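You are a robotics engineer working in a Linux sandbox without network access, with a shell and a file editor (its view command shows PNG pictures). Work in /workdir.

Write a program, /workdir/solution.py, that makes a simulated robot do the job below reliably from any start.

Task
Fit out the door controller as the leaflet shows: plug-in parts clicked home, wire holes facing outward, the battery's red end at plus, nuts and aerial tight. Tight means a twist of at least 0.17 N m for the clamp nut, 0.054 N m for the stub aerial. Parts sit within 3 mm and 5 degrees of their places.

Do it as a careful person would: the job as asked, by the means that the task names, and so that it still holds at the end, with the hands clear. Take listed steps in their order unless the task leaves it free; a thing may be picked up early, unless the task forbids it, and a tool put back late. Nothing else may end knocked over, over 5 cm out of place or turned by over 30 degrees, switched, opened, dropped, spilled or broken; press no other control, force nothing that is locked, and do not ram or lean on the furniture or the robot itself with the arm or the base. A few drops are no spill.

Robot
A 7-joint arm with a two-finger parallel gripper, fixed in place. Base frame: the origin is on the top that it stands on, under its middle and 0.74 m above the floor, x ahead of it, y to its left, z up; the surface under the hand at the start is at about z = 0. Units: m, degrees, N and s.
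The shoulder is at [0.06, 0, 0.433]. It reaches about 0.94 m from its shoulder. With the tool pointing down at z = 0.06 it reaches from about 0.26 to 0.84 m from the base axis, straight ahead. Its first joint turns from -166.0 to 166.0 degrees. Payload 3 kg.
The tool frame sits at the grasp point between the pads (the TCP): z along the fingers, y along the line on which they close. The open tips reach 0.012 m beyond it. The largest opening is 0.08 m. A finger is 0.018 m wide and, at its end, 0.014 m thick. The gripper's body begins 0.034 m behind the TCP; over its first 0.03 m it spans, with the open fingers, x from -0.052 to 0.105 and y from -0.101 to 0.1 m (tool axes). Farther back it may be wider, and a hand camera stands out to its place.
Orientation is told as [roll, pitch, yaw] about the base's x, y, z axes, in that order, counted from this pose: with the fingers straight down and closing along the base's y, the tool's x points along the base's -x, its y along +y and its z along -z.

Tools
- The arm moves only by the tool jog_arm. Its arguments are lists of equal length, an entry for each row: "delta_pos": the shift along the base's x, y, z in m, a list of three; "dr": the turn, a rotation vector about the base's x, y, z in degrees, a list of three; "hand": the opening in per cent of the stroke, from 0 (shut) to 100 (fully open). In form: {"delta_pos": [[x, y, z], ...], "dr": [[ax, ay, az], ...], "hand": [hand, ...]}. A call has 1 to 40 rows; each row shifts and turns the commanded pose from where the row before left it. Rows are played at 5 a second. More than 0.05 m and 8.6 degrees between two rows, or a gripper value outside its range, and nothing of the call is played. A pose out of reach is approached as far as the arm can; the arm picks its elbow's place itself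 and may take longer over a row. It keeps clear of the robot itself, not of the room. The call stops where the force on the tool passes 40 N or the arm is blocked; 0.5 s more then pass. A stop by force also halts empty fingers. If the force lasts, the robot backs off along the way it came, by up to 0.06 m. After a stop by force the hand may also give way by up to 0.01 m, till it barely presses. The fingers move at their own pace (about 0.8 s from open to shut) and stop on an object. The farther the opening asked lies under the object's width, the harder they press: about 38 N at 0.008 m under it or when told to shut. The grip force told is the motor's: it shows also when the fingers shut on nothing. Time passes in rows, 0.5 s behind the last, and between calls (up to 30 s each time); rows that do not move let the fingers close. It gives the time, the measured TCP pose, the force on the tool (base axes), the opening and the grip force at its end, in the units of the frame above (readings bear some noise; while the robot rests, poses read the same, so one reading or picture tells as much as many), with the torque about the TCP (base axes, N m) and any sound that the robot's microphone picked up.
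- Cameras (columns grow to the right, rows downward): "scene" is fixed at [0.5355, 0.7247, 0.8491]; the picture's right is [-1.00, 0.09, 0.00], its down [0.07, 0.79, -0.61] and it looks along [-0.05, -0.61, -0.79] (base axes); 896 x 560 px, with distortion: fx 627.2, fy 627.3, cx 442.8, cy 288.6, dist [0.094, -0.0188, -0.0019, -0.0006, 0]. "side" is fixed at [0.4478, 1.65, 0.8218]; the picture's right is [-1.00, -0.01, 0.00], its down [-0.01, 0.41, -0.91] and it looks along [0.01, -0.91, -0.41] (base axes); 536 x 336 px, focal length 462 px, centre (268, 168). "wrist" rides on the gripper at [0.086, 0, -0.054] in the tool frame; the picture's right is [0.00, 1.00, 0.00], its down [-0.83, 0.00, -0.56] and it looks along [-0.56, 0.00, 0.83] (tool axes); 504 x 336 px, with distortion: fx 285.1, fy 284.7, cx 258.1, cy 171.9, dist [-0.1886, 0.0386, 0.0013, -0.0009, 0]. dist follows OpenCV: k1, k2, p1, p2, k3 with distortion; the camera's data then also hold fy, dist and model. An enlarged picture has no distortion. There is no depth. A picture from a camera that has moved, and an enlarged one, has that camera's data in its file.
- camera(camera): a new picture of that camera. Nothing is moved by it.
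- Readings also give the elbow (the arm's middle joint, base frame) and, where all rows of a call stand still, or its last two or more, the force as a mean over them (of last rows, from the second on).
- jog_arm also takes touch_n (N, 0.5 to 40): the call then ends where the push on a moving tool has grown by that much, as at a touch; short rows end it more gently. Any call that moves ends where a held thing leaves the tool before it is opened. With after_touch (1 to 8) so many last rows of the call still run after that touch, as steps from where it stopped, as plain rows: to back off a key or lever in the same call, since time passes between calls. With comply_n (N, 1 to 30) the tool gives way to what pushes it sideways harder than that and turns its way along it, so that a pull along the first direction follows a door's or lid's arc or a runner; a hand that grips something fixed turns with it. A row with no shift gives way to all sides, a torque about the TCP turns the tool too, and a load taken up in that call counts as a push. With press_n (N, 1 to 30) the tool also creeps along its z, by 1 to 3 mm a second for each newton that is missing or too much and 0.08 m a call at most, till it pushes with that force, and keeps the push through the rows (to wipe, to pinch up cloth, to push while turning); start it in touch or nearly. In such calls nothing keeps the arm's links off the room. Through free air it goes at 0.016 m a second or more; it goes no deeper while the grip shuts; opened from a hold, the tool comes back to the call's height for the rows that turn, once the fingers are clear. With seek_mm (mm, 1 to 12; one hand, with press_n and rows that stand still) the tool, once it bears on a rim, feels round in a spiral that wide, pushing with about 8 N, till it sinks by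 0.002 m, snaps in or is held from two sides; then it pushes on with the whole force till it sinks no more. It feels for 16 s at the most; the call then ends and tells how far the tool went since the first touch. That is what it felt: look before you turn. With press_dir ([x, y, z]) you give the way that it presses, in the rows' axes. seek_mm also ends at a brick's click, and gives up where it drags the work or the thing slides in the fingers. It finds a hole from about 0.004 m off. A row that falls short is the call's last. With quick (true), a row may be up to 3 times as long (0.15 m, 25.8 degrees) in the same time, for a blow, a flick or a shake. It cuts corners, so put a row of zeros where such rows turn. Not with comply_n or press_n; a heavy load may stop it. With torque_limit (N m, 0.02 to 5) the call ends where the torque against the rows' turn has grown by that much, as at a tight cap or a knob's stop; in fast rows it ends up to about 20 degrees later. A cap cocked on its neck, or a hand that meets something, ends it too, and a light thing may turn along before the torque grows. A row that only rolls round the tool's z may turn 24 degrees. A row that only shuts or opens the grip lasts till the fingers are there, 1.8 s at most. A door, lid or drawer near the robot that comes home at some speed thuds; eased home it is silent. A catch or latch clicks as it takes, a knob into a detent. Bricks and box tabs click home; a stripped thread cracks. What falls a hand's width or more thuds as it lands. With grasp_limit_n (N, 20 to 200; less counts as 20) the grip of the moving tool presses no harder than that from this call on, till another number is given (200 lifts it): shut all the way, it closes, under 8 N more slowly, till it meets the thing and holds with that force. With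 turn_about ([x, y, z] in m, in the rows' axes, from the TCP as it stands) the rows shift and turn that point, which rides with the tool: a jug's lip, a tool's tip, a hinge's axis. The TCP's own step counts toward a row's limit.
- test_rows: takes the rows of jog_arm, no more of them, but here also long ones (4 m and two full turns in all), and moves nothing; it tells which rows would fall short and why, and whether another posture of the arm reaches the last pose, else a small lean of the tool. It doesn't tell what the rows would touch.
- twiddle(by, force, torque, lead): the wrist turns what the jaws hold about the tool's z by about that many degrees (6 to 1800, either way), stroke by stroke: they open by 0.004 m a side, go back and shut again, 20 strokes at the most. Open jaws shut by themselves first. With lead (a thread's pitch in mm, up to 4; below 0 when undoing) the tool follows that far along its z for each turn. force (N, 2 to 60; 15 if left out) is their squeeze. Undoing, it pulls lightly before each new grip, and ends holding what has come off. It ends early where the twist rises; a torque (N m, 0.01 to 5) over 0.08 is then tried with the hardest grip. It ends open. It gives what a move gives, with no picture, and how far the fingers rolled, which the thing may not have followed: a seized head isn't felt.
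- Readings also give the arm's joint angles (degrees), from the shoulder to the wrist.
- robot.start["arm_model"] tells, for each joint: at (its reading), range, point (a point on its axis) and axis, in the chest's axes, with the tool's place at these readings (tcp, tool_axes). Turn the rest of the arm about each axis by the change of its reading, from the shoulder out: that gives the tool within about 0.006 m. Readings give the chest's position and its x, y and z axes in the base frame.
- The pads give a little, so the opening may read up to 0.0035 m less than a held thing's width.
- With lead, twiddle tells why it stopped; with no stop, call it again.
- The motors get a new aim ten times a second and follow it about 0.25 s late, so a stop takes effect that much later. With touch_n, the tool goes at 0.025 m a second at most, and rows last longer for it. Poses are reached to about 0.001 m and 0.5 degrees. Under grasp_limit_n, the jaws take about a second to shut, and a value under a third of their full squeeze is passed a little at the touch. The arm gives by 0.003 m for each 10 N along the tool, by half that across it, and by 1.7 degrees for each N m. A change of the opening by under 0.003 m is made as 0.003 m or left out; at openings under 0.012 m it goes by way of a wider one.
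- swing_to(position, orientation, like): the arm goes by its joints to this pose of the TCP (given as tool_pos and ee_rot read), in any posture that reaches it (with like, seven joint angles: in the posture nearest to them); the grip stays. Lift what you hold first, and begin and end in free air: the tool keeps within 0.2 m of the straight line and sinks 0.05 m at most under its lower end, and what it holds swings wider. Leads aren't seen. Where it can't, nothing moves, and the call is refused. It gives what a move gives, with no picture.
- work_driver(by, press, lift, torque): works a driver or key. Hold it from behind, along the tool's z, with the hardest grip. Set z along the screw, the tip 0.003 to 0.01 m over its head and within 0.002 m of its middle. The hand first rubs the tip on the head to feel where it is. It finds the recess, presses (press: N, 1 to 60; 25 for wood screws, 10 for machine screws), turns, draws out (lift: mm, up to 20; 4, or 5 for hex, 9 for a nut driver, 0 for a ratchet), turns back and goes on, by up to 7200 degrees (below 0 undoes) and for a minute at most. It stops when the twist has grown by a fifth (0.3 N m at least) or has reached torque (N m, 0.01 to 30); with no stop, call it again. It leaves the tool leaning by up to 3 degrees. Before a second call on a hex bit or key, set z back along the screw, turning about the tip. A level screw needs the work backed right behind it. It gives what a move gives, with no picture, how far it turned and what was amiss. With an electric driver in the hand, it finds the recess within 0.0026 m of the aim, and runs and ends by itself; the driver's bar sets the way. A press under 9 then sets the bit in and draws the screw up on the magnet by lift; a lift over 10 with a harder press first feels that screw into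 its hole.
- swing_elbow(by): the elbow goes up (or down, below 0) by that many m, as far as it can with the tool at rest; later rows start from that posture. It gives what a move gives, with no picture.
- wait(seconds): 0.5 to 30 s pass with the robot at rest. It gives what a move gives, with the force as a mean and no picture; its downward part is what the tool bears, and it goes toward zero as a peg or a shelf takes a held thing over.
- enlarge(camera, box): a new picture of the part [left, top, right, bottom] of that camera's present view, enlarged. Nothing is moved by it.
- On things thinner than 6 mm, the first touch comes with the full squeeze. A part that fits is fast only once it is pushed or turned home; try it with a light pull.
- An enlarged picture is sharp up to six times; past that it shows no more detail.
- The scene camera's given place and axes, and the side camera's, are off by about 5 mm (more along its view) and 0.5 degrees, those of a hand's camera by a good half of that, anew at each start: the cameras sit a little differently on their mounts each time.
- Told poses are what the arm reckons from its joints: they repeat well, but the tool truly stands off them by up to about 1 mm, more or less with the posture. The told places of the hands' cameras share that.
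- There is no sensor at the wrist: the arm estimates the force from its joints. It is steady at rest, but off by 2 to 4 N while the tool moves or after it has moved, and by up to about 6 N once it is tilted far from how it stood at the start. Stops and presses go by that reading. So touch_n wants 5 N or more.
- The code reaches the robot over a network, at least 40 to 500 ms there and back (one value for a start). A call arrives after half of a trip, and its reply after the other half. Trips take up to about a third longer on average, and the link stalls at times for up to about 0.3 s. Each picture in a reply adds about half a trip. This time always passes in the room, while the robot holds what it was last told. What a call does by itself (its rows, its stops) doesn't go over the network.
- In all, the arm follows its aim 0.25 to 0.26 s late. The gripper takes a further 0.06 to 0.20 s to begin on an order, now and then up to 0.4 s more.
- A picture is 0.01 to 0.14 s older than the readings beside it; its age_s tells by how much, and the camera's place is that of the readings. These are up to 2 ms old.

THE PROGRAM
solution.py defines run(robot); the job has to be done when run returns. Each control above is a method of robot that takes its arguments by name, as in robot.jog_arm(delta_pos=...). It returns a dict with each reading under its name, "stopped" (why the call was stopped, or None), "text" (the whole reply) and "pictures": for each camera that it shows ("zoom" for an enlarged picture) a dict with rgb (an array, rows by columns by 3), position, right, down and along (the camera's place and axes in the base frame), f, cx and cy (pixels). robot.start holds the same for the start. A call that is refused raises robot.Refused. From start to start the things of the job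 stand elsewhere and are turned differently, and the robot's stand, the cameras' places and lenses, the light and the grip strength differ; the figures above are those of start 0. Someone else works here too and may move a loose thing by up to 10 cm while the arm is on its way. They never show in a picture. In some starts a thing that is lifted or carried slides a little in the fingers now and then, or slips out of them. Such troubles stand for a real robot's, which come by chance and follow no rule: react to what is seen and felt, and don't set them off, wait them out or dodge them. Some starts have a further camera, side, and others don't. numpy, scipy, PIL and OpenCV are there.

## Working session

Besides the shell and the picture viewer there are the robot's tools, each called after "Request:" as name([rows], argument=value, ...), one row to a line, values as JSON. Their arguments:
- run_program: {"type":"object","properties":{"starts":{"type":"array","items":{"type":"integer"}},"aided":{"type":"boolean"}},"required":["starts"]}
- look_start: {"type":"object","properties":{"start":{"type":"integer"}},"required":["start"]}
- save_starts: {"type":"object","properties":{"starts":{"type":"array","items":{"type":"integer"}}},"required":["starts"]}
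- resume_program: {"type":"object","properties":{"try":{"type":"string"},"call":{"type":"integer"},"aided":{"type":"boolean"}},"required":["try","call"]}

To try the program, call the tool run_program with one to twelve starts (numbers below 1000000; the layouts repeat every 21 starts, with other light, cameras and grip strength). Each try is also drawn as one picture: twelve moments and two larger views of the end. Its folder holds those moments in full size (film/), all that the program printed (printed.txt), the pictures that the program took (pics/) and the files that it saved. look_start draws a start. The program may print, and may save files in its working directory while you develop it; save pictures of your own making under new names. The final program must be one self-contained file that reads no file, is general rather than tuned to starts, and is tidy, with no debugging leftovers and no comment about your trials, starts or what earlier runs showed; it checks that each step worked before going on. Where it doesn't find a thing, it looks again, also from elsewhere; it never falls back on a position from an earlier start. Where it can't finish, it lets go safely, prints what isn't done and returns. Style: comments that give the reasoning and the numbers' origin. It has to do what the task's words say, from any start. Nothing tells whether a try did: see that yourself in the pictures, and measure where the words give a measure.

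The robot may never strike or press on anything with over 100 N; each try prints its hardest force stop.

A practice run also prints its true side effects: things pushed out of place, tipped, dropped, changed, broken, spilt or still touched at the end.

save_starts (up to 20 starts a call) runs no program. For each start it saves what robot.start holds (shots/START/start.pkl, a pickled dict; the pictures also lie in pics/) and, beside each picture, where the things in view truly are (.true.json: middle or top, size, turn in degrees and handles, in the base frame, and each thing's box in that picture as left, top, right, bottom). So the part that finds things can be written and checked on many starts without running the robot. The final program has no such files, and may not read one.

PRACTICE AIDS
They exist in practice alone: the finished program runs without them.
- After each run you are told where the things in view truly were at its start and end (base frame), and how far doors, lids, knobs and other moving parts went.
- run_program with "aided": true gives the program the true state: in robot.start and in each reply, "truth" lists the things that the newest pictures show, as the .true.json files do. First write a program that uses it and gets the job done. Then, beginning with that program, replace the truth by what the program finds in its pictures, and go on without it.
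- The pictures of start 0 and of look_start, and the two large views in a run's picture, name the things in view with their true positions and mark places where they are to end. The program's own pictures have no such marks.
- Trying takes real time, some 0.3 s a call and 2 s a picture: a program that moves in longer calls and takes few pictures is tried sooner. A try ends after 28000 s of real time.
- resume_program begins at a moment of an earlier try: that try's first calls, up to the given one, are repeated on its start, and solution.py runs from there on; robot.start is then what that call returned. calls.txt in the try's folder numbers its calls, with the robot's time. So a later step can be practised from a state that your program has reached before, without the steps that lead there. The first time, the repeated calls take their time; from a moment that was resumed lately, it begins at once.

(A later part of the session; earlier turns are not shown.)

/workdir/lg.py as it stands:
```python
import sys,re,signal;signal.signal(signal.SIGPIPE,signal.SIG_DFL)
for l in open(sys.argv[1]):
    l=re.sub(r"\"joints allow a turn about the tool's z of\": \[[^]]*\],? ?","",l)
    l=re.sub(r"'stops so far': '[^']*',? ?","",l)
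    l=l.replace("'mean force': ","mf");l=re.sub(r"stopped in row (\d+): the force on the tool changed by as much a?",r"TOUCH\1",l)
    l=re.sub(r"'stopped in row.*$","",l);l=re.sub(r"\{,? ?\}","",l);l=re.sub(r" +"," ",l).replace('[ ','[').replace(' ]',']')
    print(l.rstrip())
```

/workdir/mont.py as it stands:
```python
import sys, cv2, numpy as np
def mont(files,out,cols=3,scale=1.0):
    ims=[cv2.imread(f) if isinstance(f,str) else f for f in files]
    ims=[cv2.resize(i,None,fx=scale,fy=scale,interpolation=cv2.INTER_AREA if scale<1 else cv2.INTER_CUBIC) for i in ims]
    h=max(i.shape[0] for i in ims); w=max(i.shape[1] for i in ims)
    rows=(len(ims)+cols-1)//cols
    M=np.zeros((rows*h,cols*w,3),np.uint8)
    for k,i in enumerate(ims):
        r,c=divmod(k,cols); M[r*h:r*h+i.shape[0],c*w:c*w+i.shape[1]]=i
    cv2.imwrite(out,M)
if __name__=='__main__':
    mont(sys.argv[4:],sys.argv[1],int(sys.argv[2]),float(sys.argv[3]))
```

Request:
run_program(starts=[36,32,33,34,40,42,49,22,23,26], aided=true)

```text
start 36: the program ran to its end; ended at 3002 s after 1261 calls; force stops 0; side effects: none; picture: runs/018_start36/film.png
truly, at the start (base frame, m): standby battery middle [0.195, -0.255, 0.036], turned 180.0 degrees; battery clamp middle [0.089, -0.474, 0.01], turned -102.0 degrees; orange terminal plug middle [0.656, -0.331, 0.016], turned -61.0 degrees; green terminal plug middle [0.827, -0.287, 0.008], turned 180.0 degrees; blue terminal plug middle [0.73, -0.307, 0.018], turned -9.0 degrees; grey terminal plug middle [0.714, -0.188, 0.016], turned -140.0 degrees; lock relay middle [0.82, -0.17, 0.014], turned -26.0 degrees; lock relay middle [0.625, -0.571, 0.011], turned 87.0 degrees; purple plug-in fuse middle [0.776, -0.235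, 0.011], turned -106.0 degrees; red plug-in fuse middle [0.668, -0.117, 0.003], turned -32.0 degrees; speech card middle [0.59, -0.379, 0.024], turned 180.0 degrees; radio module middle [0.32, -0.423, 0.018], turned -178.0 degrees; clamp nut middle [0.101, -0.316, 0.016], turned -129.0 degrees; clamp nut middle [0.079, -0.261, 0.016], turned -7.0 degrees; stub aerial middle [0.1, -0.38, 0.041], turned 180.0 degrees; controller leaflet middle [0.373, -0.587, 0.133], turned -180.0 degrees
truly, at the end (base frame, m): standby battery middle [0.311, -0.284, 0.04], turned 180.0 degrees; battery clamp middle [0.31, -0.284, 0.069], turned 0.0 degrees; orange terminal plug middle [0.523, -0.229, 0.032], turned -180.0 degrees; green terminal plug middle [0.481, -0.229, 0.032], turned -180.0 degrees; blue terminal plug middle [0.436, -0.229, 0.032], turned -180.0 degrees; grey terminal plug middle [0.387, -0.229, 0.032], turned -180.0 degrees; lock relay middle [0.514, -0.277, 0.036], turned 0.0 degrees; lock relay middle [0.616, -0.577, 0.011], turned 78.0 degrees; purple plug-in fuse middle [0.42, -0.277, 0.03], turned 0.0 degrees; red plug-in fuse middle [0.382, -0.277, 0.03], turned 0.0 degrees; speech card middle [0.505, -0.335, 0.036], turned 0.0 degrees; radio module middle [0.443, -0.335, 0.029], turned 0.0 degrees; clamp nut middle [0.345, -0.285, 0.082], turned -43.0 degrees; clamp nut middle [0.275, -0.285, 0.082], turned -68.0 degrees; stub aerial middle [0.383, -0.337, 0.058], turned -105.0 degrees; orange t-shirt middle [0.832, -0.567, 0.044], its own corners (two of the hem, then the upper outer ends) [[0.824, -0.473, 0.004], [0.851, -0.578, 0.002], [0.704, -0.487, 0.012], [0.892, -0.498, 0.001]], the middle of its top edge [0.801, -0.677, 0.004], 12% lying open
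purple fuse: the part is not where it was
purple fuse: the part is not where it was
grey plug: the part is not where it was
relay: the part has slid too far between the pads
relay: the jaws missed the part
relay: there is no way to take the part
relay: there is no way to take the part
relay: there is no way to take the part
relay: there is no way to take the part
relay: there is no way to take the part
relay: there is no way to take the part
relay: there is no way to take the part
relay: there is no way to take the part
relay: there is no way to take the part
relay: there is no way to take the part
relay: there is no way to take the part
relay: there is no way to take the part
relay: there is no way to take the part
relay: there is no way to take the part
relay: there is no way to take the part
relay: there is no way to take the part
relay: there is no way to take the part
relay: there is no way to take the part
relay: there is no way to take the part
relay: there is no way to take the part
relay: there is no way to take the part
relay: there is no way to take the part
relay: there is no way to take the part
relay: there is no way to take the part
relay: there is no way to take the part
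relay: there is no way to take the part
relay: there is no way to take the part
relay: there is no way to take the part
relay: there is no way to take the part
Stopped: TimeoutError('cap')
Not done: relay

start 32: the program ran to its end; ended at 1915 s after 892 calls; force stops 0; side effects: none; picture: runs/018_start32/film.png
truly, at the start (base frame, m): standby battery middle [0.071, -0.29, 0.036], turned -135.0 degrees; battery clamp middle [-0.067, -0.189, 0.005], turned -112.0 degrees; orange terminal plug middle [0.45, 0.027, 0.016], turned 13.0 degrees; green terminal plug middle [0.368, 0.235, 0.008], turned 0.0 degrees; blue terminal plug middle [0.504, 0.127, 0.016], turned 73.0 degrees; grey terminal plug middle [0.42, 0.077, 0.016], turned -77.0 degrees; lock relay middle [0.62, -0.032, 0.014], turned -6.0 degrees; lock relay middle [0.615, 0.11, 0.011], turned -72.0 degrees; purple plug-in fuse middle [0.581, 0.065, 0.008], turned -98.0 degrees; red plug-in fuse middle [0.474, 0.114, 0.011], turned 132.0 degrees; speech card middle [0.438, -0.099, 0.024], turned -135.0 degrees; radio module middle [-0.006, -0.482, 0.018], turned -42.0 degrees; clamp nut middle [0.049, -0.389, 0.016], turned 69.0 degrees; clamp nut middle [-0.006, -0.416, 0.016], turned -135.0 degrees; stub aerial middle [0.092, -0.445, 0.041], turned -135.0 degrees; controller leaflet middle [0.419, -0.384, 0.133], turned -137.0 degrees
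truly, at the end (base frame, m): standby battery middle [0.172, -0.23, 0.04], turned -135.0 degrees; battery clamp middle [0.173, -0.229, 0.069], turned -135.0 degrees; orange terminal plug middle [0.284, -0.04, 0.032], turned -135.0 degrees; green terminal plug middle [0.255, -0.07, 0.032], turned -135.0 degrees; blue terminal plug middle [0.223, -0.101, 0.032], turned -136.0 degrees; grey terminal plug middle [0.188, -0.136, 0.032], turned -135.0 degrees; lock relay middle [0.28, -0.113, 0.036], turned -135.0 degrees; lock relay middle [0.312, -0.08, 0.036], turned -135.0 degrees; purple plug-in fuse middle [0.245, -0.147, 0.03], turned -135.0 degrees; red plug-in fuse middle [0.218, -0.173, 0.031], turned -135.0 degrees; speech card middle [0.347, -0.128, 0.036], turned -135.0 degrees; radio module middle [0.303, -0.172, 0.029], turned -135.0 degrees; clamp nut middle [0.148, -0.254, 0.082], turned 91.0 degrees; clamp nut middle [0.198, -0.205, 0.082], turned 103.0 degrees; stub aerial middle [0.261, -0.215, 0.058], turned -27.0 degrees; controller leaflet middle [0.419, -0.384, 0.133], turned -137.0 degrees
grey plug: the part has slid too far between the pads
speech card: the hand is held back
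clamp nut: the part is not where it was
All parts are fitted.

start 33: the program ran to its end; ended at 2151 s after 1028 calls; force stops 2, the hardest at 129 N; side effects: none; picture: runs/018_start33/film.png
truly, at the start (base frame, m): standby battery middle [0.283, -0.007, 0.036], turned -135.0 degrees; battery clamp middle [0.246, -0.198, 0.013], turned 11.0 degrees; orange terminal plug middle [0.665, 0.332, 0.016], turned -50.0 degrees; green terminal plug middle [0.665, 0.43, 0.018], turned 121.0 degrees; blue terminal plug middle [0.756, 0.368, 0.016], turned -179.0 degrees; grey terminal plug middle [0.594, 0.34, 0.02], turned -135.0 degrees; lock relay middle [0.713, 0.5, 0.011], turned -51.0 degrees; lock relay middle [0.735, 0.172, 0.016], turned 50.0 degrees; purple plug-in fuse middle [0.699, 0.143, 0.007], turned 45.0 degrees; red plug-in fuse middle [0.759, 0.209, 0.011], turned 156.0 degrees; speech card middle [0.65, 0.185, 0.024], turned -135.0 degrees; radio module middle [0.488, -0.044, 0.018], turned -123.0 degrees; clamp nut middle [0.248, -0.092, 0.016], turned -135.0 degrees; clamp nut middle [0.198, -0.27, 0.008], turned 109.0 degrees; stub aerial middle [0.304, -0.163, 0.041], turned -135.0 degrees; controller leaflet middle [0.659, -0.095, 0.133], turned -135.0 degrees
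truly, at the end (base frame, m): standby battery middle [0.385, 0.054, 0.04], turned -135.0 degrees; battery clamp middle [0.384, 0.053, 0.069], turned -135.0 degrees; orange terminal plug middle [0.496, 0.243, 0.032], turned -135.0 degrees; green terminal plug middle [0.467, 0.214, 0.032], turned -135.0 degrees; blue terminal plug middle [0.435, 0.182, 0.032], turned -135.0 degrees; grey terminal plug middle [0.4, 0.147, 0.032], turned -135.0 degrees; lock relay middle [0.524, 0.203, 0.036], turned -135.0 degrees; lock relay middle [0.492, 0.17, 0.037], turned -135.0 degrees; purple plug-in fuse middle [0.457, 0.137, 0.03], turned 45.0 degrees; red plug-in fuse middle [0.43, 0.11, 0.03], turned -135.0 degrees; speech card middle [0.558, 0.156, 0.036], turned -135.0 degrees; radio module middle [0.515, 0.112, 0.029], turned 45.0 degrees; clamp nut middle [0.41, 0.078, 0.082], turned 91.0 degrees; clamp nut middle [0.36, 0.029, 0.082], turned -76.0 degrees; stub aerial middle [0.473, 0.068, 0.058], turned 27.0 degrees; controller chassis middle [0.449, 0.117, 0.046], turned -135.0 degrees
red fuse: the part slipped out of the fingers
blue plug: the part has given way between the pads
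speech card: the hand is held back
battery: the jaws missed the part
battery: stopped on the way: the force on the tool passed its limit at 54 N (the readings are from after the stop); the commanded pose is now the measured one
All parts are fitted.

start 34: the program ran to its end; ended at 2541 s after 1100 calls; force stops 0; side effects: none; picture: runs/018_start34/film.png
truly, at the start (base frame, m): standby battery middle [0.071, -0.29, 0.036], turned -135.0 degrees; battery clamp middle [-0.044, -0.356, 0.013], turned -134.0 degrees; orange terminal plug middle [0.438, 0.003, 0.016], turned -139.0 degrees; green terminal plug middle [0.492, 0.244, 0.008], turned -125.0 degrees; blue terminal plug middle [0.484, 0.074, 0.02], turned -135.0 degrees; grey terminal plug middle [0.365, 0.075, 0.017], turned -174.0 degrees; lock relay middle [0.6, 0.13, 0.011], turned 90.0 degrees; lock relay middle [0.409, 0.103, 0.019], turned -150.0 degrees; purple plug-in fuse middle [0.516, -0.125, 0.003], turned -51.0 degrees; red plug-in fuse middle [0.395, 0.153, 0.011], turned 111.0 degrees; speech card middle [0.438, -0.098, 0.024], turned -135.0 degrees; radio module middle [0.152, -0.539, 0.01], turned -10.0 degrees; clamp nut middle [0.039, -0.432, 0.016], turned -16.0 degrees; clamp nut middle [0.01, -0.471, 0.016], turned -89.0 degrees; stub aerial middle [0.092, -0.445, 0.041], turned -135.0 degrees
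truly, at the end (base frame, m): standby battery middle [0.173, -0.228, 0.04], turned -135.0 degrees; battery clamp middle [0.172, -0.229, 0.069], turned 45.0 degrees; orange terminal plug middle [0.284, -0.039, 0.032], turned -135.0 degrees; green terminal plug middle [0.255, -0.069, 0.032], turned -135.0 degrees; blue terminal plug middle [0.223, -0.101, 0.032], turned -135.0 degrees; grey terminal plug middle [0.188, -0.135, 0.032], turned -135.0 degrees; lock relay middle [0.28, -0.112, 0.036], turned -135.0 degrees; lock relay middle [0.312, -0.079, 0.036], turned -134.0 degrees; purple plug-in fuse middle [0.245, -0.146, 0.03], turned -135.0 degrees; red plug-in fuse middle [0.219, -0.173, 0.031], turned -135.0 degrees; speech card middle [0.346, -0.127, 0.036], turned -135.0 degrees; radio module middle [0.303, -0.17, 0.029], turned 45.0 degrees; clamp nut middle [0.149, -0.254, 0.082], turned 47.0 degrees; clamp nut middle [0.198, -0.204, 0.082], turned -162.0 degrees; stub aerial middle [0.262, -0.214, 0.058], turned 8.0 degrees; controller kit board middle [0.251, -0.18, 0.009], turned -135.0 degrees
purple fuse: there is no way to take the part
green plug: the part is not where it was
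clamp nut: the part slipped out of the fingers
All parts are fitted.

start 40: the program ran to its end; ended at 1857 s after 841 calls; force stops 0; side effects: none; picture: runs/018_start40/film.png
truly, at the start (base frame, m): standby battery middle [0.255, 0.145, 0.036], turned -90.0 degrees; battery clamp middle [0.214, 0.051, 0.013], turned -3.0 degrees; orange terminal plug middle [0.29, 0.61, 0.02], turned -90.0 degrees; green terminal plug middle [0.187, 0.67, 0.016], turned 24.0 degrees; blue terminal plug middle [0.116, 0.745, 0.008], turned 112.0 degrees; grey terminal plug middle [0.081, 0.569, 0.008], turned 94.0 degrees; lock relay middle [0.396, 0.733, 0.019], turned 22.0 degrees; lock relay middle [0.263, 0.687, 0.019], turned -167.0 degrees; purple plug-in fuse middle [0.206, 0.734, 0.011], turned -164.0 degrees; red plug-in fuse middle [0.54, 0.565, 0.003], turned -168.0 degrees; speech card middle [0.379, 0.54, 0.024], turned -90.0 degrees; radio module middle [0.432, 0.122, 0.018], turned -63.0 degrees; clamp nut middle [0.29, 0.06, 0.016], turned -90.0 degrees; clamp nut middle [0.318, 0.003, 0.016], turned -99.0 degrees; stub aerial middle [0.38, 0.05, 0.041], turned -90.0 degrees; controller leaflet middle [0.573, 0.319, 0.133], turned -90.0 degrees
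truly, at the end (base frame, m): standby battery middle [0.285, 0.259, 0.04], turned -90.0 degrees; battery clamp middle [0.285, 0.26, 0.069], turned -90.0 degrees; orange terminal plug middle [0.229, 0.472, 0.032], turned -91.0 degrees; green terminal plug middle [0.229, 0.431, 0.032], turned -90.0 degrees; blue terminal plug middle [0.229, 0.385, 0.032], turned -90.0 degrees; grey terminal plug middle [0.229, 0.336, 0.032], turned -90.0 degrees; lock relay middle [0.277, 0.464, 0.036], turned -90.0 degrees; lock relay middle [0.277, 0.418, 0.036], turned -90.0 degrees; purple plug-in fuse middle [0.277, 0.37, 0.03], turned 90.0 degrees; red plug-in fuse middle [0.277, 0.332, 0.03], turned 90.0 degrees; speech card middle [0.335, 0.455, 0.036], turned 90.0 degrees; radio module middle [0.335, 0.393, 0.029], turned 90.0 degrees; clamp nut middle [0.285, 0.225, 0.082], turned 33.0 degrees; clamp nut middle [0.285, 0.295, 0.082], turned 117.0 degrees; stub aerial middle [0.337, 0.333, 0.058], turned 90.0 degrees; controller chassis middle [0.285, 0.35, 0.046], turned -90.0 degrees
All parts are fitted.

start 42: the program ran to its end; ended at 3004 s after 1539 calls; force stops 1, the hardest at 40 N; side effects: none; picture: runs/018_start42/film.png
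truly, at the start (base frame, m): standby battery middle [0.283, -0.078, 0.036], turned -135.0 degrees; battery clamp middle [0.186, 0.16, 0.005], turned 2.0 degrees; orange terminal plug middle [0.669, 0.226, 0.016], turned -78.0 degrees; green terminal plug middle [0.69, 0.351, 0.016], turned -113.0 degrees; blue terminal plug middle [0.765, 0.323, 0.012], turned 133.0 degrees; grey terminal plug middle [0.627, 0.291, 0.016], turned -68.0 degrees; lock relay middle [0.797, 0.263, 0.019], turned -110.0 degrees; lock relay middle [0.798, 0.122, 0.011], turned 14.0 degrees; purple plug-in fuse middle [0.484, 0.356, 0.003], turned -9.0 degrees; red plug-in fuse middle [0.551, 0.323, 0.007], turned -24.0 degrees; speech card middle [0.65, 0.114, 0.024], turned -135.0 degrees; radio module middle [0.231, -0.163, 0.018], turned 27.0 degrees; clamp nut middle [0.277, -0.185, 0.016], turned -47.0 degrees; clamp nut middle [0.249, -0.245, 0.016], turned 133.0 degrees; stub aerial middle [0.304, -0.233, 0.041], turned -135.0 degrees; controller leaflet middle [0.677, -0.138, 0.133], turned -134.0 degrees
truly, at the end (base frame, m): standby battery middle [0.374, -0.023, 0.048], turned -137.0 degrees; battery clamp middle [0.375, -0.022, 0.078], turned -137.0 degrees; orange terminal plug middle [0.491, 0.163, 0.033], turned -137.0 degrees; green terminal plug middle [0.46, 0.135, 0.035], turned -137.0 degrees; blue terminal plug middle [0.427, 0.104, 0.036], turned -137.0 degrees; grey terminal plug middle [0.391, 0.071, 0.038], turned -137.0 degrees; lock relay middle [0.517, 0.122, 0.037], turned -137.0 degrees; lock relay middle [0.484, 0.091, 0.039], turned 43.0 degrees; purple plug-in fuse middle [0.448, 0.058, 0.035], turned 43.0 degrees; red plug-in fuse middle [0.421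, 0.032, 0.036], turned 43.0 degrees; speech card middle [0.55, 0.074, 0.037], turned 43.0 degrees; radio module middle [0.505, 0.031, 0.033], turned -137.0 degrees; clamp nut middle [0.349, -0.045, 0.092], turned 168.0 degrees; clamp nut middle [0.401, 0.002, 0.091], turned -67.0 degrees; stub aerial middle [0.554, -0.057, 0.015], turned 140.0 degrees; controller kit board middle [0.459, 0.023, 0.009], turned -135.0 degrees
blue plug: the part slipped out of the fingers
relay: the part has given way between the pads
relay: the part slipped out of the fingers
battery clamp: the part has slid too far between the pads
clamp nut: the part has slid too far between the pads
stub aerial: the part is not where it was
stub aerial: the part fell off its thread
stub aerial: the fingers met something above the part
stub aerial: the fingers met something above the part
stub aerial: the fingers met something above the part
Stopped: TimeoutError('cap')
Not done: clamp nut, clamp nut, stub aerial

start 49: the program ran to its end; ended at 1742 s after 852 calls; force stops 0; side effects: none; picture: runs/018_start49/film.png
truly, at the start (base frame, m): standby battery middle [0.071, -0.29, 0.036], turned -135.0 degrees; battery clamp middle [-0.032, -0.343, 0.013], turned -135.0 degrees; orange terminal plug middle [0.428, 0.051, 0.016], turned -115.0 degrees; green terminal plug middle [0.375, 0.258, 0.008], turned 131.0 degrees; blue terminal plug middle [0.457, 0.083, 0.016], turned -37.0 degrees; grey terminal plug middle [0.39, 0.093, 0.018], turned 124.0 degrees; lock relay middle [0.641, 0.103, 0.011], turned -95.0 degrees; lock relay middle [0.391, -0.22, 0.019], turned -24.0 degrees; purple plug-in fuse middle [0.458, -0.189, 0.003], turned -136.0 degrees;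 red plug-in fuse middle [0.26, -0.327, 0.011], turned -165.0 degrees; speech card middle [0.438, -0.098, 0.024], turned -135.0 degrees; radio module middle [0.216, -0.39, 0.018], turned 180.0 degrees; clamp nut middle [0.049, -0.424, 0.016], turned 117.0 degrees; clamp nut middle [-0.114, -0.441, 0.008], turned 73.0 degrees; stub aerial middle [0.092, -0.445, 0.041], turned -135.0 degrees; controller leaflet middle [0.471, -0.345, 0.133], turned -134.0 degrees
truly, at the end (base frame, m): standby battery middle [0.172, -0.23, 0.04], turned -135.0 degrees; battery clamp middle [0.173, -0.23, 0.069], turned 45.0 degrees; orange terminal plug middle [0.284, -0.04, 0.032], turned -135.0 degrees; green terminal plug middle [0.255, -0.07, 0.032], turned -136.0 degrees; blue terminal plug middle [0.223, -0.102, 0.032], turned -135.0 degrees; grey terminal plug middle [0.188, -0.136, 0.032], turned -135.0 degrees; lock relay middle [0.312, -0.08, 0.036], turned -135.0 degrees; lock relay middle [0.28, -0.113, 0.036], turned -135.0 degrees; purple plug-in fuse middle [0.245, -0.147, 0.03], turned -135.0 degrees; red plug-in fuse middle [0.219, -0.174, 0.03], turned -135.0 degrees; speech card middle [0.347, -0.128, 0.036], turned 45.0 degrees; radio module middle [0.303, -0.172, 0.029], turned 45.0 degrees; clamp nut middle [0.148, -0.255, 0.082], turned 109.0 degrees; clamp nut middle [0.198, -0.205, 0.082], turned -174.0 degrees; stub aerial middle [0.262, -0.215, 0.058], turned -98.0 degrees; controller leaflet middle [0.471, -0.345, 0.133], turned -134.0 degrees
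grey plug: the part has slid too far between the pads
All parts are fitted.

start 22: the program ran to its end; ended at 1947 s after 917 calls; force stops 0; side effects: none; picture: runs/018_start22/film.png
truly, at the start (base frame, m): standby battery middle [0.573, -0.212, 0.036], turned -45.0 degrees; battery clamp middle [0.8, -0.225, 0.013], turned -59.0 degrees; orange terminal plug middle [0.269, 0.141, 0.02], turned -45.0 degrees; green terminal plug middle [0.144, 0.314, 0.008], turned -77.0 degrees; blue terminal plug middle [0.224, 0.224, 0.016], turned -46.0 degrees; grey terminal plug middle [0.189, 0.085, 0.016], turned -97.0 degrees; lock relay middle [0.36, 0.233, 0.019], turned 125.0 degrees; lock relay middle [0.407, 0.197, 0.019], turned 48.0 degrees; purple plug-in fuse middle [0.172, 0.243, 0.012], turned -102.0 degrees; red plug-in fuse middle [0.297, 0.178, 0.011], turned 93.0 degrees; speech card middle [0.381, 0.155, 0.024], turned -45.0 degrees; radio module middle [0.734, -0.263, 0.018], turned 110.0 degrees; clamp nut middle [0.673, -0.232, 0.016], turned -73.0 degrees; clamp nut middle [0.708, -0.332, 0.016], turned 83.0 degrees; stub aerial middle [0.728, -0.191, 0.041], turned -45.0 degrees; controller leaflet middle [0.636, 0.166, 0.133], turned -41.0 degrees
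truly, at the end (base frame, m): standby battery middle [0.512, -0.111, 0.04], turned -45.0 degrees; battery clamp middle [0.513, -0.11, 0.069], turned 135.0 degrees; orange terminal plug middle [0.323, 0.001, 0.032], turned -45.0 degrees; green terminal plug middle [0.352, -0.028, 0.032], turned -45.0 degrees; blue terminal plug middle [0.384, -0.06, 0.032], turned -45.0 degrees; grey terminal plug middle [0.419, -0.095, 0.032], turned -45.0 degrees; lock relay middle [0.363, 0.029, 0.036], turned -46.0 degrees; lock relay middle [0.396, -0.003, 0.036], turned -46.0 degrees; purple plug-in fuse middle [0.429, -0.038, 0.03], turned -45.0 degrees; red plug-in fuse middle [0.456, -0.065, 0.03], turned 135.0 degrees; speech card middle [0.41, 0.063, 0.036], turned 135.0 degrees; radio module middle [0.454, 0.019, 0.029], turned -46.0 degrees; clamp nut middle [0.488, -0.085, 0.082], turned -29.0 degrees; clamp nut middle [0.537, -0.135, 0.082], turned -43.0 degrees; stub aerial middle [0.498, -0.022, 0.058], turned -103.0 degrees; controller kit board middle [0.463, -0.032, 0.009], turned -45.0 degrees
truly, parts that move: brown postal box front wall turns from 90 (shut) to 0 (open) degrees: -0 at the start, -0 to -0 on the way, -0 at the end
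blue plug: the part has slid too far between the pads
All parts are fitted.

start 23: the program ran to its end; ended at 2012 s after 799 calls; force stops 0; side effects: none; picture: runs/018_start23/film.png
truly, at the start (base frame, m): standby battery middle [0.145, -0.255, 0.036], turned 180.0 degrees; battery clamp middle [-0.029, -0.437, 0.013], turned 120.0 degrees; orange terminal plug middle [0.61, -0.29, 0.02], turned 180.0 degrees; green terminal plug middle [0.758, -0.204, 0.014], turned 78.0 degrees; blue terminal plug middle [0.691, -0.317, 0.016], turned -108.0 degrees; grey terminal plug middle [0.627, -0.25, 0.017], turned -7.0 degrees; lock relay middle [0.736, -0.268, 0.019], turned -36.0 degrees; lock relay middle [0.648, -0.327, 0.019], turned -177.0 degrees; purple plug-in fuse middle [0.545, -0.419, 0.011], turned -114.0 degrees; red plug-in fuse middle [0.839, -0.29, 0.003], turned -11.0 degrees; speech card middle [0.54, -0.379, 0.024], turned 180.0 degrees; radio module middle [0.095, -0.449, 0.015], turned -95.0 degrees; clamp nut middle [0.014, -0.272, 0.016], turned 148.0 degrees; clamp nut middle [-0.011, -0.33, 0.016], turned 131.0 degrees; stub aerial middle [0.05, -0.38, 0.041], turned 180.0 degrees; controller chassis middle [0.35, -0.285, 0.046], turned 180.0 degrees
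truly, at the end (base frame, m): standby battery middle [0.259, -0.284, 0.04], turned 180.0 degrees; battery clamp middle [0.26, -0.285, 0.069], turned 180.0 degrees; orange terminal plug middle [0.472, -0.229, 0.032], turned -180.0 degrees; green terminal plug middle [0.431, -0.229, 0.032], turned -180.0 degrees; blue terminal plug middle [0.385, -0.229, 0.032], turned 180.0 degrees; grey terminal plug middle [0.336, -0.229, 0.032], turned 180.0 degrees; lock relay middle [0.464, -0.277, 0.036], turned -180.0 degrees; lock relay middle [0.418, -0.278, 0.037], turned -180.0 degrees; purple plug-in fuse middle [0.37, -0.277, 0.03], turned 0.0 degrees; red plug-in fuse middle [0.332, -0.277, 0.03], turned 0.0 degrees; speech card middle [0.455, -0.335, 0.036], turned 0.0 degrees; radio module middle [0.392, -0.335, 0.029], turned 0.0 degrees; clamp nut middle [0.225, -0.285, 0.082], turned -25.0 degrees; clamp nut middle [0.295, -0.285, 0.082], turned -67.0 degrees; stub aerial middle [0.332, -0.337, 0.058], turned -83.0 degrees; controller chassis middle [0.35, -0.285, 0.046], turned 180.0 degrees
purple fuse: the part is not where it was
All parts are fitted.

start 26: the program ran to its end; ended at 2031 s after 1014 calls; force stops 0; side effects: none; picture: runs/018_start26/film.png
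truly, at the start (base frame, m): standby battery middle [0.255, 0.145, 0.036], turned -90.0 degrees; battery clamp middle [0.22, 0.035, 0.013], turned -90.0 degrees; orange terminal plug middle [0.314, 0.611, 0.016], turned -129.0 degrees; green terminal plug middle [0.256, 0.757, 0.013], turned 46.0 degrees; blue terminal plug middle [0.305, 0.655, 0.016], turned -103.0 degrees; grey terminal plug middle [0.191, 0.622, 0.016], turned 101.0 degrees; lock relay middle [0.182, 0.726, 0.019], turned 153.0 degrees; lock relay middle [0.345, 0.719, 0.019], turned 136.0 degrees; purple plug-in fuse middle [0.387, 0.667, 0.011], turned 89.0 degrees; red plug-in fuse middle [0.303, 0.736, 0.011], turned 101.0 degrees; speech card middle [0.379, 0.54, 0.024], turned -90.0 degrees; radio module middle [0.419, 0.126, 0.018], turned -58.0 degrees; clamp nut middle [0.274, 0.068, 0.016], turned 7.0 degrees; clamp nut middle [0.27, -0.012, 0.016], turned -165.0 degrees; stub aerial middle [0.38, 0.05, 0.041], turned -90.0 degrees; controller chassis middle [0.285, 0.35, 0.046], turned -90.0 degrees
truly, at the end (base frame, m): standby battery middle [0.285, 0.26, 0.04], turned -90.0 degrees; battery clamp middle [0.285, 0.259, 0.069], turned 90.0 degrees; orange terminal plug middle [0.229, 0.472, 0.032], turned -90.0 degrees; green terminal plug middle [0.229, 0.431, 0.032], turned -90.0 degrees; blue terminal plug middle [0.229, 0.385, 0.032], turned -90.0 degrees; grey terminal plug middle [0.229, 0.336, 0.032], turned -90.0 degrees; lock relay middle [0.277, 0.417, 0.036], turned -90.0 degrees; lock relay middle [0.277, 0.463, 0.036], turned -90.0 degrees; purple plug-in fuse middle [0.277, 0.369, 0.03], turned 90.0 degrees; red plug-in fuse middle [0.277, 0.331, 0.03],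 turned 90.0 degrees; speech card middle [0.335, 0.454, 0.036], turned 90.0 degrees; radio module middle [0.335, 0.392, 0.029], turned 90.0 degrees; clamp nut middle [0.285, 0.224, 0.082], turned -4.0 degrees; clamp nut middle [0.285, 0.294, 0.082], turned 81.0 degrees; stub aerial middle [0.337, 0.332, 0.058], turned 88.0 degrees; controller chassis middle [0.285, 0.349, 0.046], turned -90.0 degrees
red fuse: the part is not where it was
battery: the part slipped out of the fingers
clamp nut: the part is not where it was
All parts are fitted.
```

```bash
cd /workdir; python3 lg.py runs/018_start33/out.txt | grep -v " fit d" | awk '/FITTED speech card/{f=1} f{print} /FITTED battery/{exit}' | cut -c1-220 | head -70
```

```text
722 1142 FITTED speech card cpu 206 real 2985
722 1142 PLAN battery up [-0.01 -0. 1.] width 43.0 51 at [0. -18. 41.] lean 0 (0, 'SEAT') 0.5
724 1150 jog {'touch_n': 15} [0. 0. 31.4] z 109.7 F [-1.8, 0.4, 0.6] o 51.6
728 1156 look_again d185 [0.2 0.2 0.8 -0.1 0. -0.]
728 1156 shares 0.63
730 1160 jog {'touch_n': 7} [0. 0. -60.9] z 48.4 F [-2.0, -2.3, 1.3] o 51.6
731 1160 look_again d186 [-0.1 -0.2 0.2 -0.2 0.2 -0.]
731 1160 shares 0.64
732 1162 jog [0. 0. 0.] z 49.2 F [-1.0, -0.2, -3.5] o 48.6 stopped in row 1: the force on the tool passed its limit at
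732 1162 TROUBLE in take the jaws missed the part
734 1166 jog {'touch_n': 15} [0. 0. 61.5] z 108.1 F [-2.0, -1.2, -6.3] o 49.8
734 1166 RECOVERED from the jaws missed the part
736 1169 swi [0.] z 127.2 F [-5.8, -4.4, 2.1] o 80.1 the force on the tool passed its limit at 54 N (the readings
736 1169 TROUBLE in find_again stopped on the way: the force on the tool passed its limit at 54 N (the readings are from after the stop); the commanded pose is now the measured one
737 1170 jog {'touch_n': 15} [0. 0. 20.] z 146.6 F [-0.4, -2.1, 1.9] o 79.8
737 1170 RECOVERED from stopped on the way: the force on the tool passed its limit at 54 N (the readings are from after the stop); the commanded pose is now the measured one
747 1180 interpret d187 battery 2 score 1188 lead 237 [0.56 0.31] [349.5 -18.6 55.9] up [-0. -1. 0.] 3.6
747 1180 interpret d188 battery clamp 2 score -25 lead 85 [0.03 0.09] [394.6 -59.9 18.8] up [-0.16 0.97 -0.17] 1.1
747 1180 find_again battery True
747 1180 PLAN battery up [-0. -1. 0.] width 43.0 51 at [0. -8.1 52.1] lean -45 (45, 'stage [360. 288.] up [0. 0. 1.]') 1.3
751 1194 look_again d189 [1. -0.1 0.4 0.4 0. -0.1]
751 1194 shares 0.67
753 1198 jog {'touch_n': 7} [0. 0. -79.2] z 63.2 F [-2.2, -0.9, -0.9] o 50.7
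754 1198 look_again d190 [-0.1 -0.3 -0. -0.3 0.1 0.1]
754 1198 shares 0.65
757 1205 jog {'touch_n': 15} [0. 0. 89.2] z 153.2 F [-0.6, -2.0, -5.4] o 42.9
757 1205 low_route 8 0.0
766 1216 CHECK True [0.71 0.71]
768 1221 jog {'touch_n': 6} [0. 0. -94.5] z 54.4 F [-0.5, -1.8, -3.8] o 42.9
769 1222 jog {'touch_n': 5} [0. 0. -6.] z 52.7 F [0.1, -1.9, -2.6] o 42.9 TOUCH3
770 1224 jog {'touch_n': 5} [0. 0. -3.6] z 52.7 F [0.1, -0.9, -3.2] o 42.9 TOUCH2
773 1228 jog {'touch_n': 15} [0. 0. 47.9] z 101.0 F [-1.0, -0.5, 1.8] o 51.9
774 1230 jog {'touch_n': 15} [0. 0. 10.9] z 111.9 F [0.5, -1.0, 1.4] o 51.9
778 1233 interpret d194 battery 2 score 2308 lead 999 [0.66 0.68] [359.7 286.7 27.5] up [-0. 0. 1.] 2.1
778 1233 PLAN battery up [-0. 0. 1.] width 43.0 51 at [0. -18. 41.] lean 0 (0, 'SEAT') 0.4
781 1238 look_again d195 [-0.3 0.2 0.4 0. -0.1 -0.]
781 1238 shares 0.66
783 1243 jog {'touch_n': 7} [0. 0. -68.] z 40.9 F [-1.5, -2.3, 1.8] o 51.9
784 1243 look_again d196 [-0.2 -0. -0.1 -0.1 0.2 0.]
784 1243 shares 0.5
787 1249 jog {'touch_n': 15} [0. 0. 97.] z 136.8 F [-0.6, -1.7, -5.3] o 42.9
787 1249 low_route 5 0.0
793 1257 CHECK True [0.66 0.69]
795 1262 jog {'touch_n': 8} [0. 0. -74.3] z 73.8 F [-1.7, -1.4, -3.6] o 42.9
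796 1262 CHECK True [0.6 0.64 0.23 0.14 0.64 0.23 0.19 0.39 0.17 0.17]
798 1262 as_seen d209 [0.1 0.1 0.2 0.3 -0.1 0.1]
798 1262 LINEUP shift [0.2 0.1 0.2]
799 1264 jog {'touch_n': 10} [0.1 -0.1 0.] z 73.5 F [-1.3, -2.5, -4.0] o 42.9
800 1268 jog {'touch_n': 10} [0. 0. -25.7] z 52.7 F [0.9, -2.3, -6.3] o 42.9 TOUCH17
800 1268 PUSH 10 left 0.6 clicked True
800 1268 ENTERED at [0. 0. 0.] off [0.2 0.1 0.5]
802 1272 jog {'touch_n': 15} [0. 0. 67.2] z 119.1 F [-0.8, -1.4, 0.4] o 48.0
806 1276 interpret d210 battery 2 score 1176 lead 999 [0.64 0.27] [385.2 54.2 39.4] up [0.01 0. 1.] 0.7
806 1276 find_again battery True
806 1276 off_seat 0.8 0.0 0.4
806 1276 FITTED battery cpu 227 real 3326
```

```bash
cd /workdir; grep -n "passed its limit" runs/018_start33/texts.txt runs/018_start42/texts.txt | cut -c1-700
```

```text
runs/018_start33/texts.txt:482:732 jog_arm {} [0. 0. 0.] 0.0 time_s: 1161.5 | tool_pos: [0.2708, 0.0065, 0.0492] | ee_rot: [-1.0, 0.4, 135.5] | ft_force: [-1.0, -0.2, -3.5] | mean force: [-2.06, -2.01, 4.02] | ft_torque: [0.27, -0.36, 0.26] | opening: 0.0486 | finger_force: 3.3 | joint angles: [20.2, 34.2, -6.4, 152.8, 154.6, 8.8, 84.7] | elbow: [0.294, 0.0761, 0.6481] | joints allow a turn about the tool's z of: [40.0, -360.0] | chest position: [-0.0, 0.0, 0.433] | chest axes: [[1.0, 0.0, 0.0001], [0.0, 1.0, 0.0], [-0.0001, 0.0, 1.0]] | stops so far: 1, the hardest at 129 N | stopped in row 1: the force on the tool passed its limit at 129 N (the readings are from after the stop); the comman
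runs/018_start33/texts.txt:486:736 swing_to {} [0.]  time_s: 1169.0 | tool_pos: [0.3582, 0.0256, 0.1272] | ee_rot: [-12.7, 5.0, 143.0] | ft_force: [-5.8, -4.4, 2.1] | ft_torque: [-0.34, -0.1, 0.11] | opening: 0.0801 | finger_force: 0.5 | joint angles: [11.7, 16.3, 1.8, 154.6, 135.7, 5.4, 94.4] | elbow: [0.2239, 0.0372, 0.7128] | chest position: [-0.0, 0.0, 0.433] | chest axes: [[1.0, 0.0, 0.0], [0.0, 1.0, 0.0], [0.0, 0.0, 1.0]] | stops so far: 2, the hardest at 129 N | stopped: the force on the tool passed its limit at 54 N (the readings are from after the stop); the commanded pose is now the measured one
runs/018_start42/texts.txt:915:1479 jog_arm {'touch_n': 7} [  0.     0.   -44.04] 21.5 time_s: 2910.2 | tool_pos: [0.5605, -0.0443, 0.0325] | ee_rot: [14.9, 4.9, -128.1] | ft_force: [3.8, 0.0, -0.5] | ft_torque: [-0.02, 0.39, 0.23] | opening: 0.0175 | finger_force: 0.1 | joint angles: [-4.1, 47.4, 8.6, 130.0, 46.0, -16.8, 83.5] | elbow: [0.3479, -0.0081, 0.5868] | joints allow a turn about the tool's z of: [70.0, -360.0] | chest position: [0.0002, -0.0001, 0.433] | chest axes: [[1.0, 0.0, 0.0], [0.0, 1.0, 0.0], [0.0, 0.0, 1.0]] | stops so far: 1, the hardest at 40 N | stopped in row 9: the force on the tool passed its limit at 40 N (the readings are from after the stop); the commanded pose i
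```

```bash
cd /workdir; sed -n 478,486p runs/018_start33/texts.txt | cut -c1-1100 | sed 's/chest position.*chest axes[^|]*|//'; grep -E "^7(2[0-9]|3[0-9]|4[0-7]) " runs/018_start33/truth.txt | grep standby; python3 - <<'E'
from mont import mont
import glob
mont([glob.glob(f'runs/018_start33/d{n}_*.jpg')[0] for n in (185,186,187)],'v/m1.png',1)
E
ls runs/018_start33/film
```

```text
726 swing_to {} [0.]  time_s: 1154.3 | tool_pos: [0.2701, 0.0062, 0.16] | ee_rot: [-0.4, 0.1, 135.2] | ft_force: [-0.5, -3.2, -0.5] | ft_torque: [0.22, -0.18, 0.19] | opening: 0.0516 | finger_force: 0.0 | joint angles: [-17.0, 11.0, 28.2, 159.9, 152.7, -11.1, 82.5] | elbow: [0.1969, -0.0012, 0.7289] | chest position: [-0.0, 0.0, 0.433] | chest axes: [[1.0, 0.0, 0.0], [0.0, 1.0, 0.0], [0.0, 0.0, 1.0]]
727 swing_to {} [0.]  time_s: 1156.0 | tool_pos: [0.2698, 0.0053, 0.1096] | ee_rot: [-0.6, -0.2, 135.2] | ft_force: [-1.3, -1.3, 3.4] | ft_torque: [0.02, -0.21, 0.11] | opening: 0.0516 | finger_force: 0.1 | joint angles: [10.2, 20.7, 2.8, 158.0, 149.4, -1.1, 88.2] | elbow: [0.245, 0.0369, 0.6999] | chest position: [-0.0, 0.0, 0.433] | chest axes: [[1.0, 0.0, 0.0], [0.0, 1.0, 0.0], [0.0, 0.0, 1.0]]
729 jog_arm {} [0.24 0.2  0.  ] 63.75000000000001 time_s: 1157.0 | tool_pos: [0.2697, 0.0058, 0.1095] | ee_rot: [-0.5, -0.1, 135.2] | ft_force: [-1.2, -1.0, 3.0] | ft_torque: [-0.01, -0.22, 0.11] | opening: 0.0516 | finger_force: 0.1 | joint angles: [10.4, 20.7, 2.7, 158.0, 149.5, -1.1, 88.2] | elbow: [0.2449, 0.0382, 0.699] | joints allow a turn about the tool's z of: [50.0, -210.0] | chest position: [-0.0, 0.0, 0.433] | chest axes: [[1.0, 0.0, 0.0], [0.0, 1.0, 0.0], [0.0, 0.0, 1.0]]
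730 jog_arm {'touch_n': 7} [  0.     0.   -60.86] 63.75000000000001 time_s: 1160.2 | tool_pos: [0.2705, 0.0061, 0.0484] | ee_rot: [-0.5, -0.1, 135.1] | ft_force: [-2.0, -2.3, 1.3] | ft_torque: [0.4, -0.37, 0.2] | opening: 0.0516 | finger_force: 0.1 | joint angles: [19.1, 34.6, -5.5, 152.4, 153.9, 8.0, 85.3] | elbow: [0.2959, 0.0729, 0.6468] | joints allow a turn about the tool's z of: [40.0, -360.0] | chest position: [-0.0, 0.0, 0.433] | chest axes: [[1.0, 0.0, 0.0], [0.0, 1.0, 0.0], [0.0, 0.0, 1.0]]
732 jog_arm {} [0. 0. 0.] 0.0 time_s: 1161.5 | tool_pos: [0.2708, 0.0065, 0.0492] | ee_rot: [-1.0, 0.4, 135.5] | ft_force: [-1.0, -0.2, -3.5] | mean force: [-2.06, -2.01, 4.02] | ft_torque: [0.27, -0.36, 0.26] | opening: 0.0486 | finger_force: 3.3 | joint angles: [20.2, 34.2, -6.4, 152.8, 154.6, 8.8, 84.7] | elbow: [0.294, 0.0761, 0.6481] | joints allow a turn about the tool's z of: [40.0, -360.0] |  stops so far: 1, the hardest at 129 N | stopped in row 1: the force on the tool passed its limit at 129 N (the readings are from after the stop); the commanded pose is now the measured one
733 jog_arm {} [0. 0. 0.] 63.75000000000001 time_s: 1162.8 | tool_pos: [0.2704, 0.0061, 0.0483] | ee_rot: [-1.0, 0.5, 135.2] | ft_force: [-1.8, -4.0, -0.2] | mean force: [-2.21, -3.77, 1.77] | ft_torque: [0.24, -0.22, 0.07] | opening: 0.0528 | finger_force: 0.0 | joint angles: [20.5, 34.5, -6.7, 152.9, 155.0, 9.1, 84.5] | elbow: [0.2942, 0.077, 0.6469] | joints allow a turn about the tool's z of: [40.0, -360.0] |  stops so far: 1, the hardest at 129 N
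734 jog_arm {'touch_n': 15} [ 0.    0.   61.45] 63.75000000000001 time_s: 1166.0 | tool_pos: [0.2704, 0.0063, 0.1081] | ee_rot: [-1.0, 0.2, 135.3] | ft_force: [-2.0, -1.2, -6.3] | ft_torque: [0.01, -0.1, 0.2] | opening: 0.0498 | finger_force: 0.0 | joint angles: [14.3, 20.6, 0.3, 158.8, 146.5, 0.4, 92.8] | elbow: [0.2429, 0.0471, 0.6999] | joints allow a turn about the tool's z of: [50.0, -210.0] |  stops so far: 1, the hardest at 129 N
735 jog_arm {} [0. 0. 0.] 100.0 time_s: 1167.6 | tool_pos: [0.2704, 0.0064, 0.1065] | ee_rot: [-0.8, 0.0, 135.3] | ft_force: [-1.2, -0.3, -5.2] | mean force: [-1.06, -0.21, -5.23] | ft_torque: [0.05, 0.02, 0.23] | opening: 0.0798 | finger_force: 0.0 | joint angles: [14.1, 21.1, 0.5, 158.5, 146.4, 0.4, 92.9] | elbow: [0.245, 0.0469, 0.6979] | joints allow a turn about the tool's z of: [50.0, -210.0] |  stops so far: 1, the hardest at 129 N
736 swing_to {} [0.]  time_s: 1169.0 | tool_pos: [0.3582, 0.0256, 0.1272] | ee_rot: [-12.7, 5.0, 143.0] | ft_force: [-5.8, -4.4, 2.1] | ft_torque: [-0.34, -0.1, 0.11] | opening: 0.0801 | finger_force: 0.5 | joint angles: [11.7, 16.3, 1.8, 154.6, 135.7, 5.4, 94.4] | elbow: [0.2239, 0.0372, 0.7128] |  stops so far: 2, the hardest at 129 N | stopped: the force on the tool passed its limit at 54 N (the readings are from after the stop); the commanded pose is now the measured one
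728 standby battery [0.283, -0.007, 0.036] -135.0 0 [0.008, 0.063]
731 standby battery [0.283, -0.007, 0.036] -135.0 0 [0.008, 0.063]
740 standby battery [0.35, -0.018, 0.057] -125.0 90 [0.008, 0.105]
741 standby battery [0.35, -0.018, 0.057] -125.0 90 [0.008, 0.105]
742 standby battery [0.35, -0.018, 0.057] -125.0 90 [0.008, 0.105]
743 standby battery [0.35, -0.018, 0.057] -125.0 90 [0.008, 0.105]
745 standby battery [0.35, -0.018, 0.057] -125.0 90 [0.008, 0.105]
747 standby battery [0.35, -0.018, 0.057] -125.0 90 [0.008, 0.105]
00_0s.png
01_52s.png
02_129s.png
03_192s.png
04_310s.png
05_479s.png
06_737s.png
07_961s.png
08_1187s.png
09_1415s.png
10_1790s.png
11_2151s.png
```

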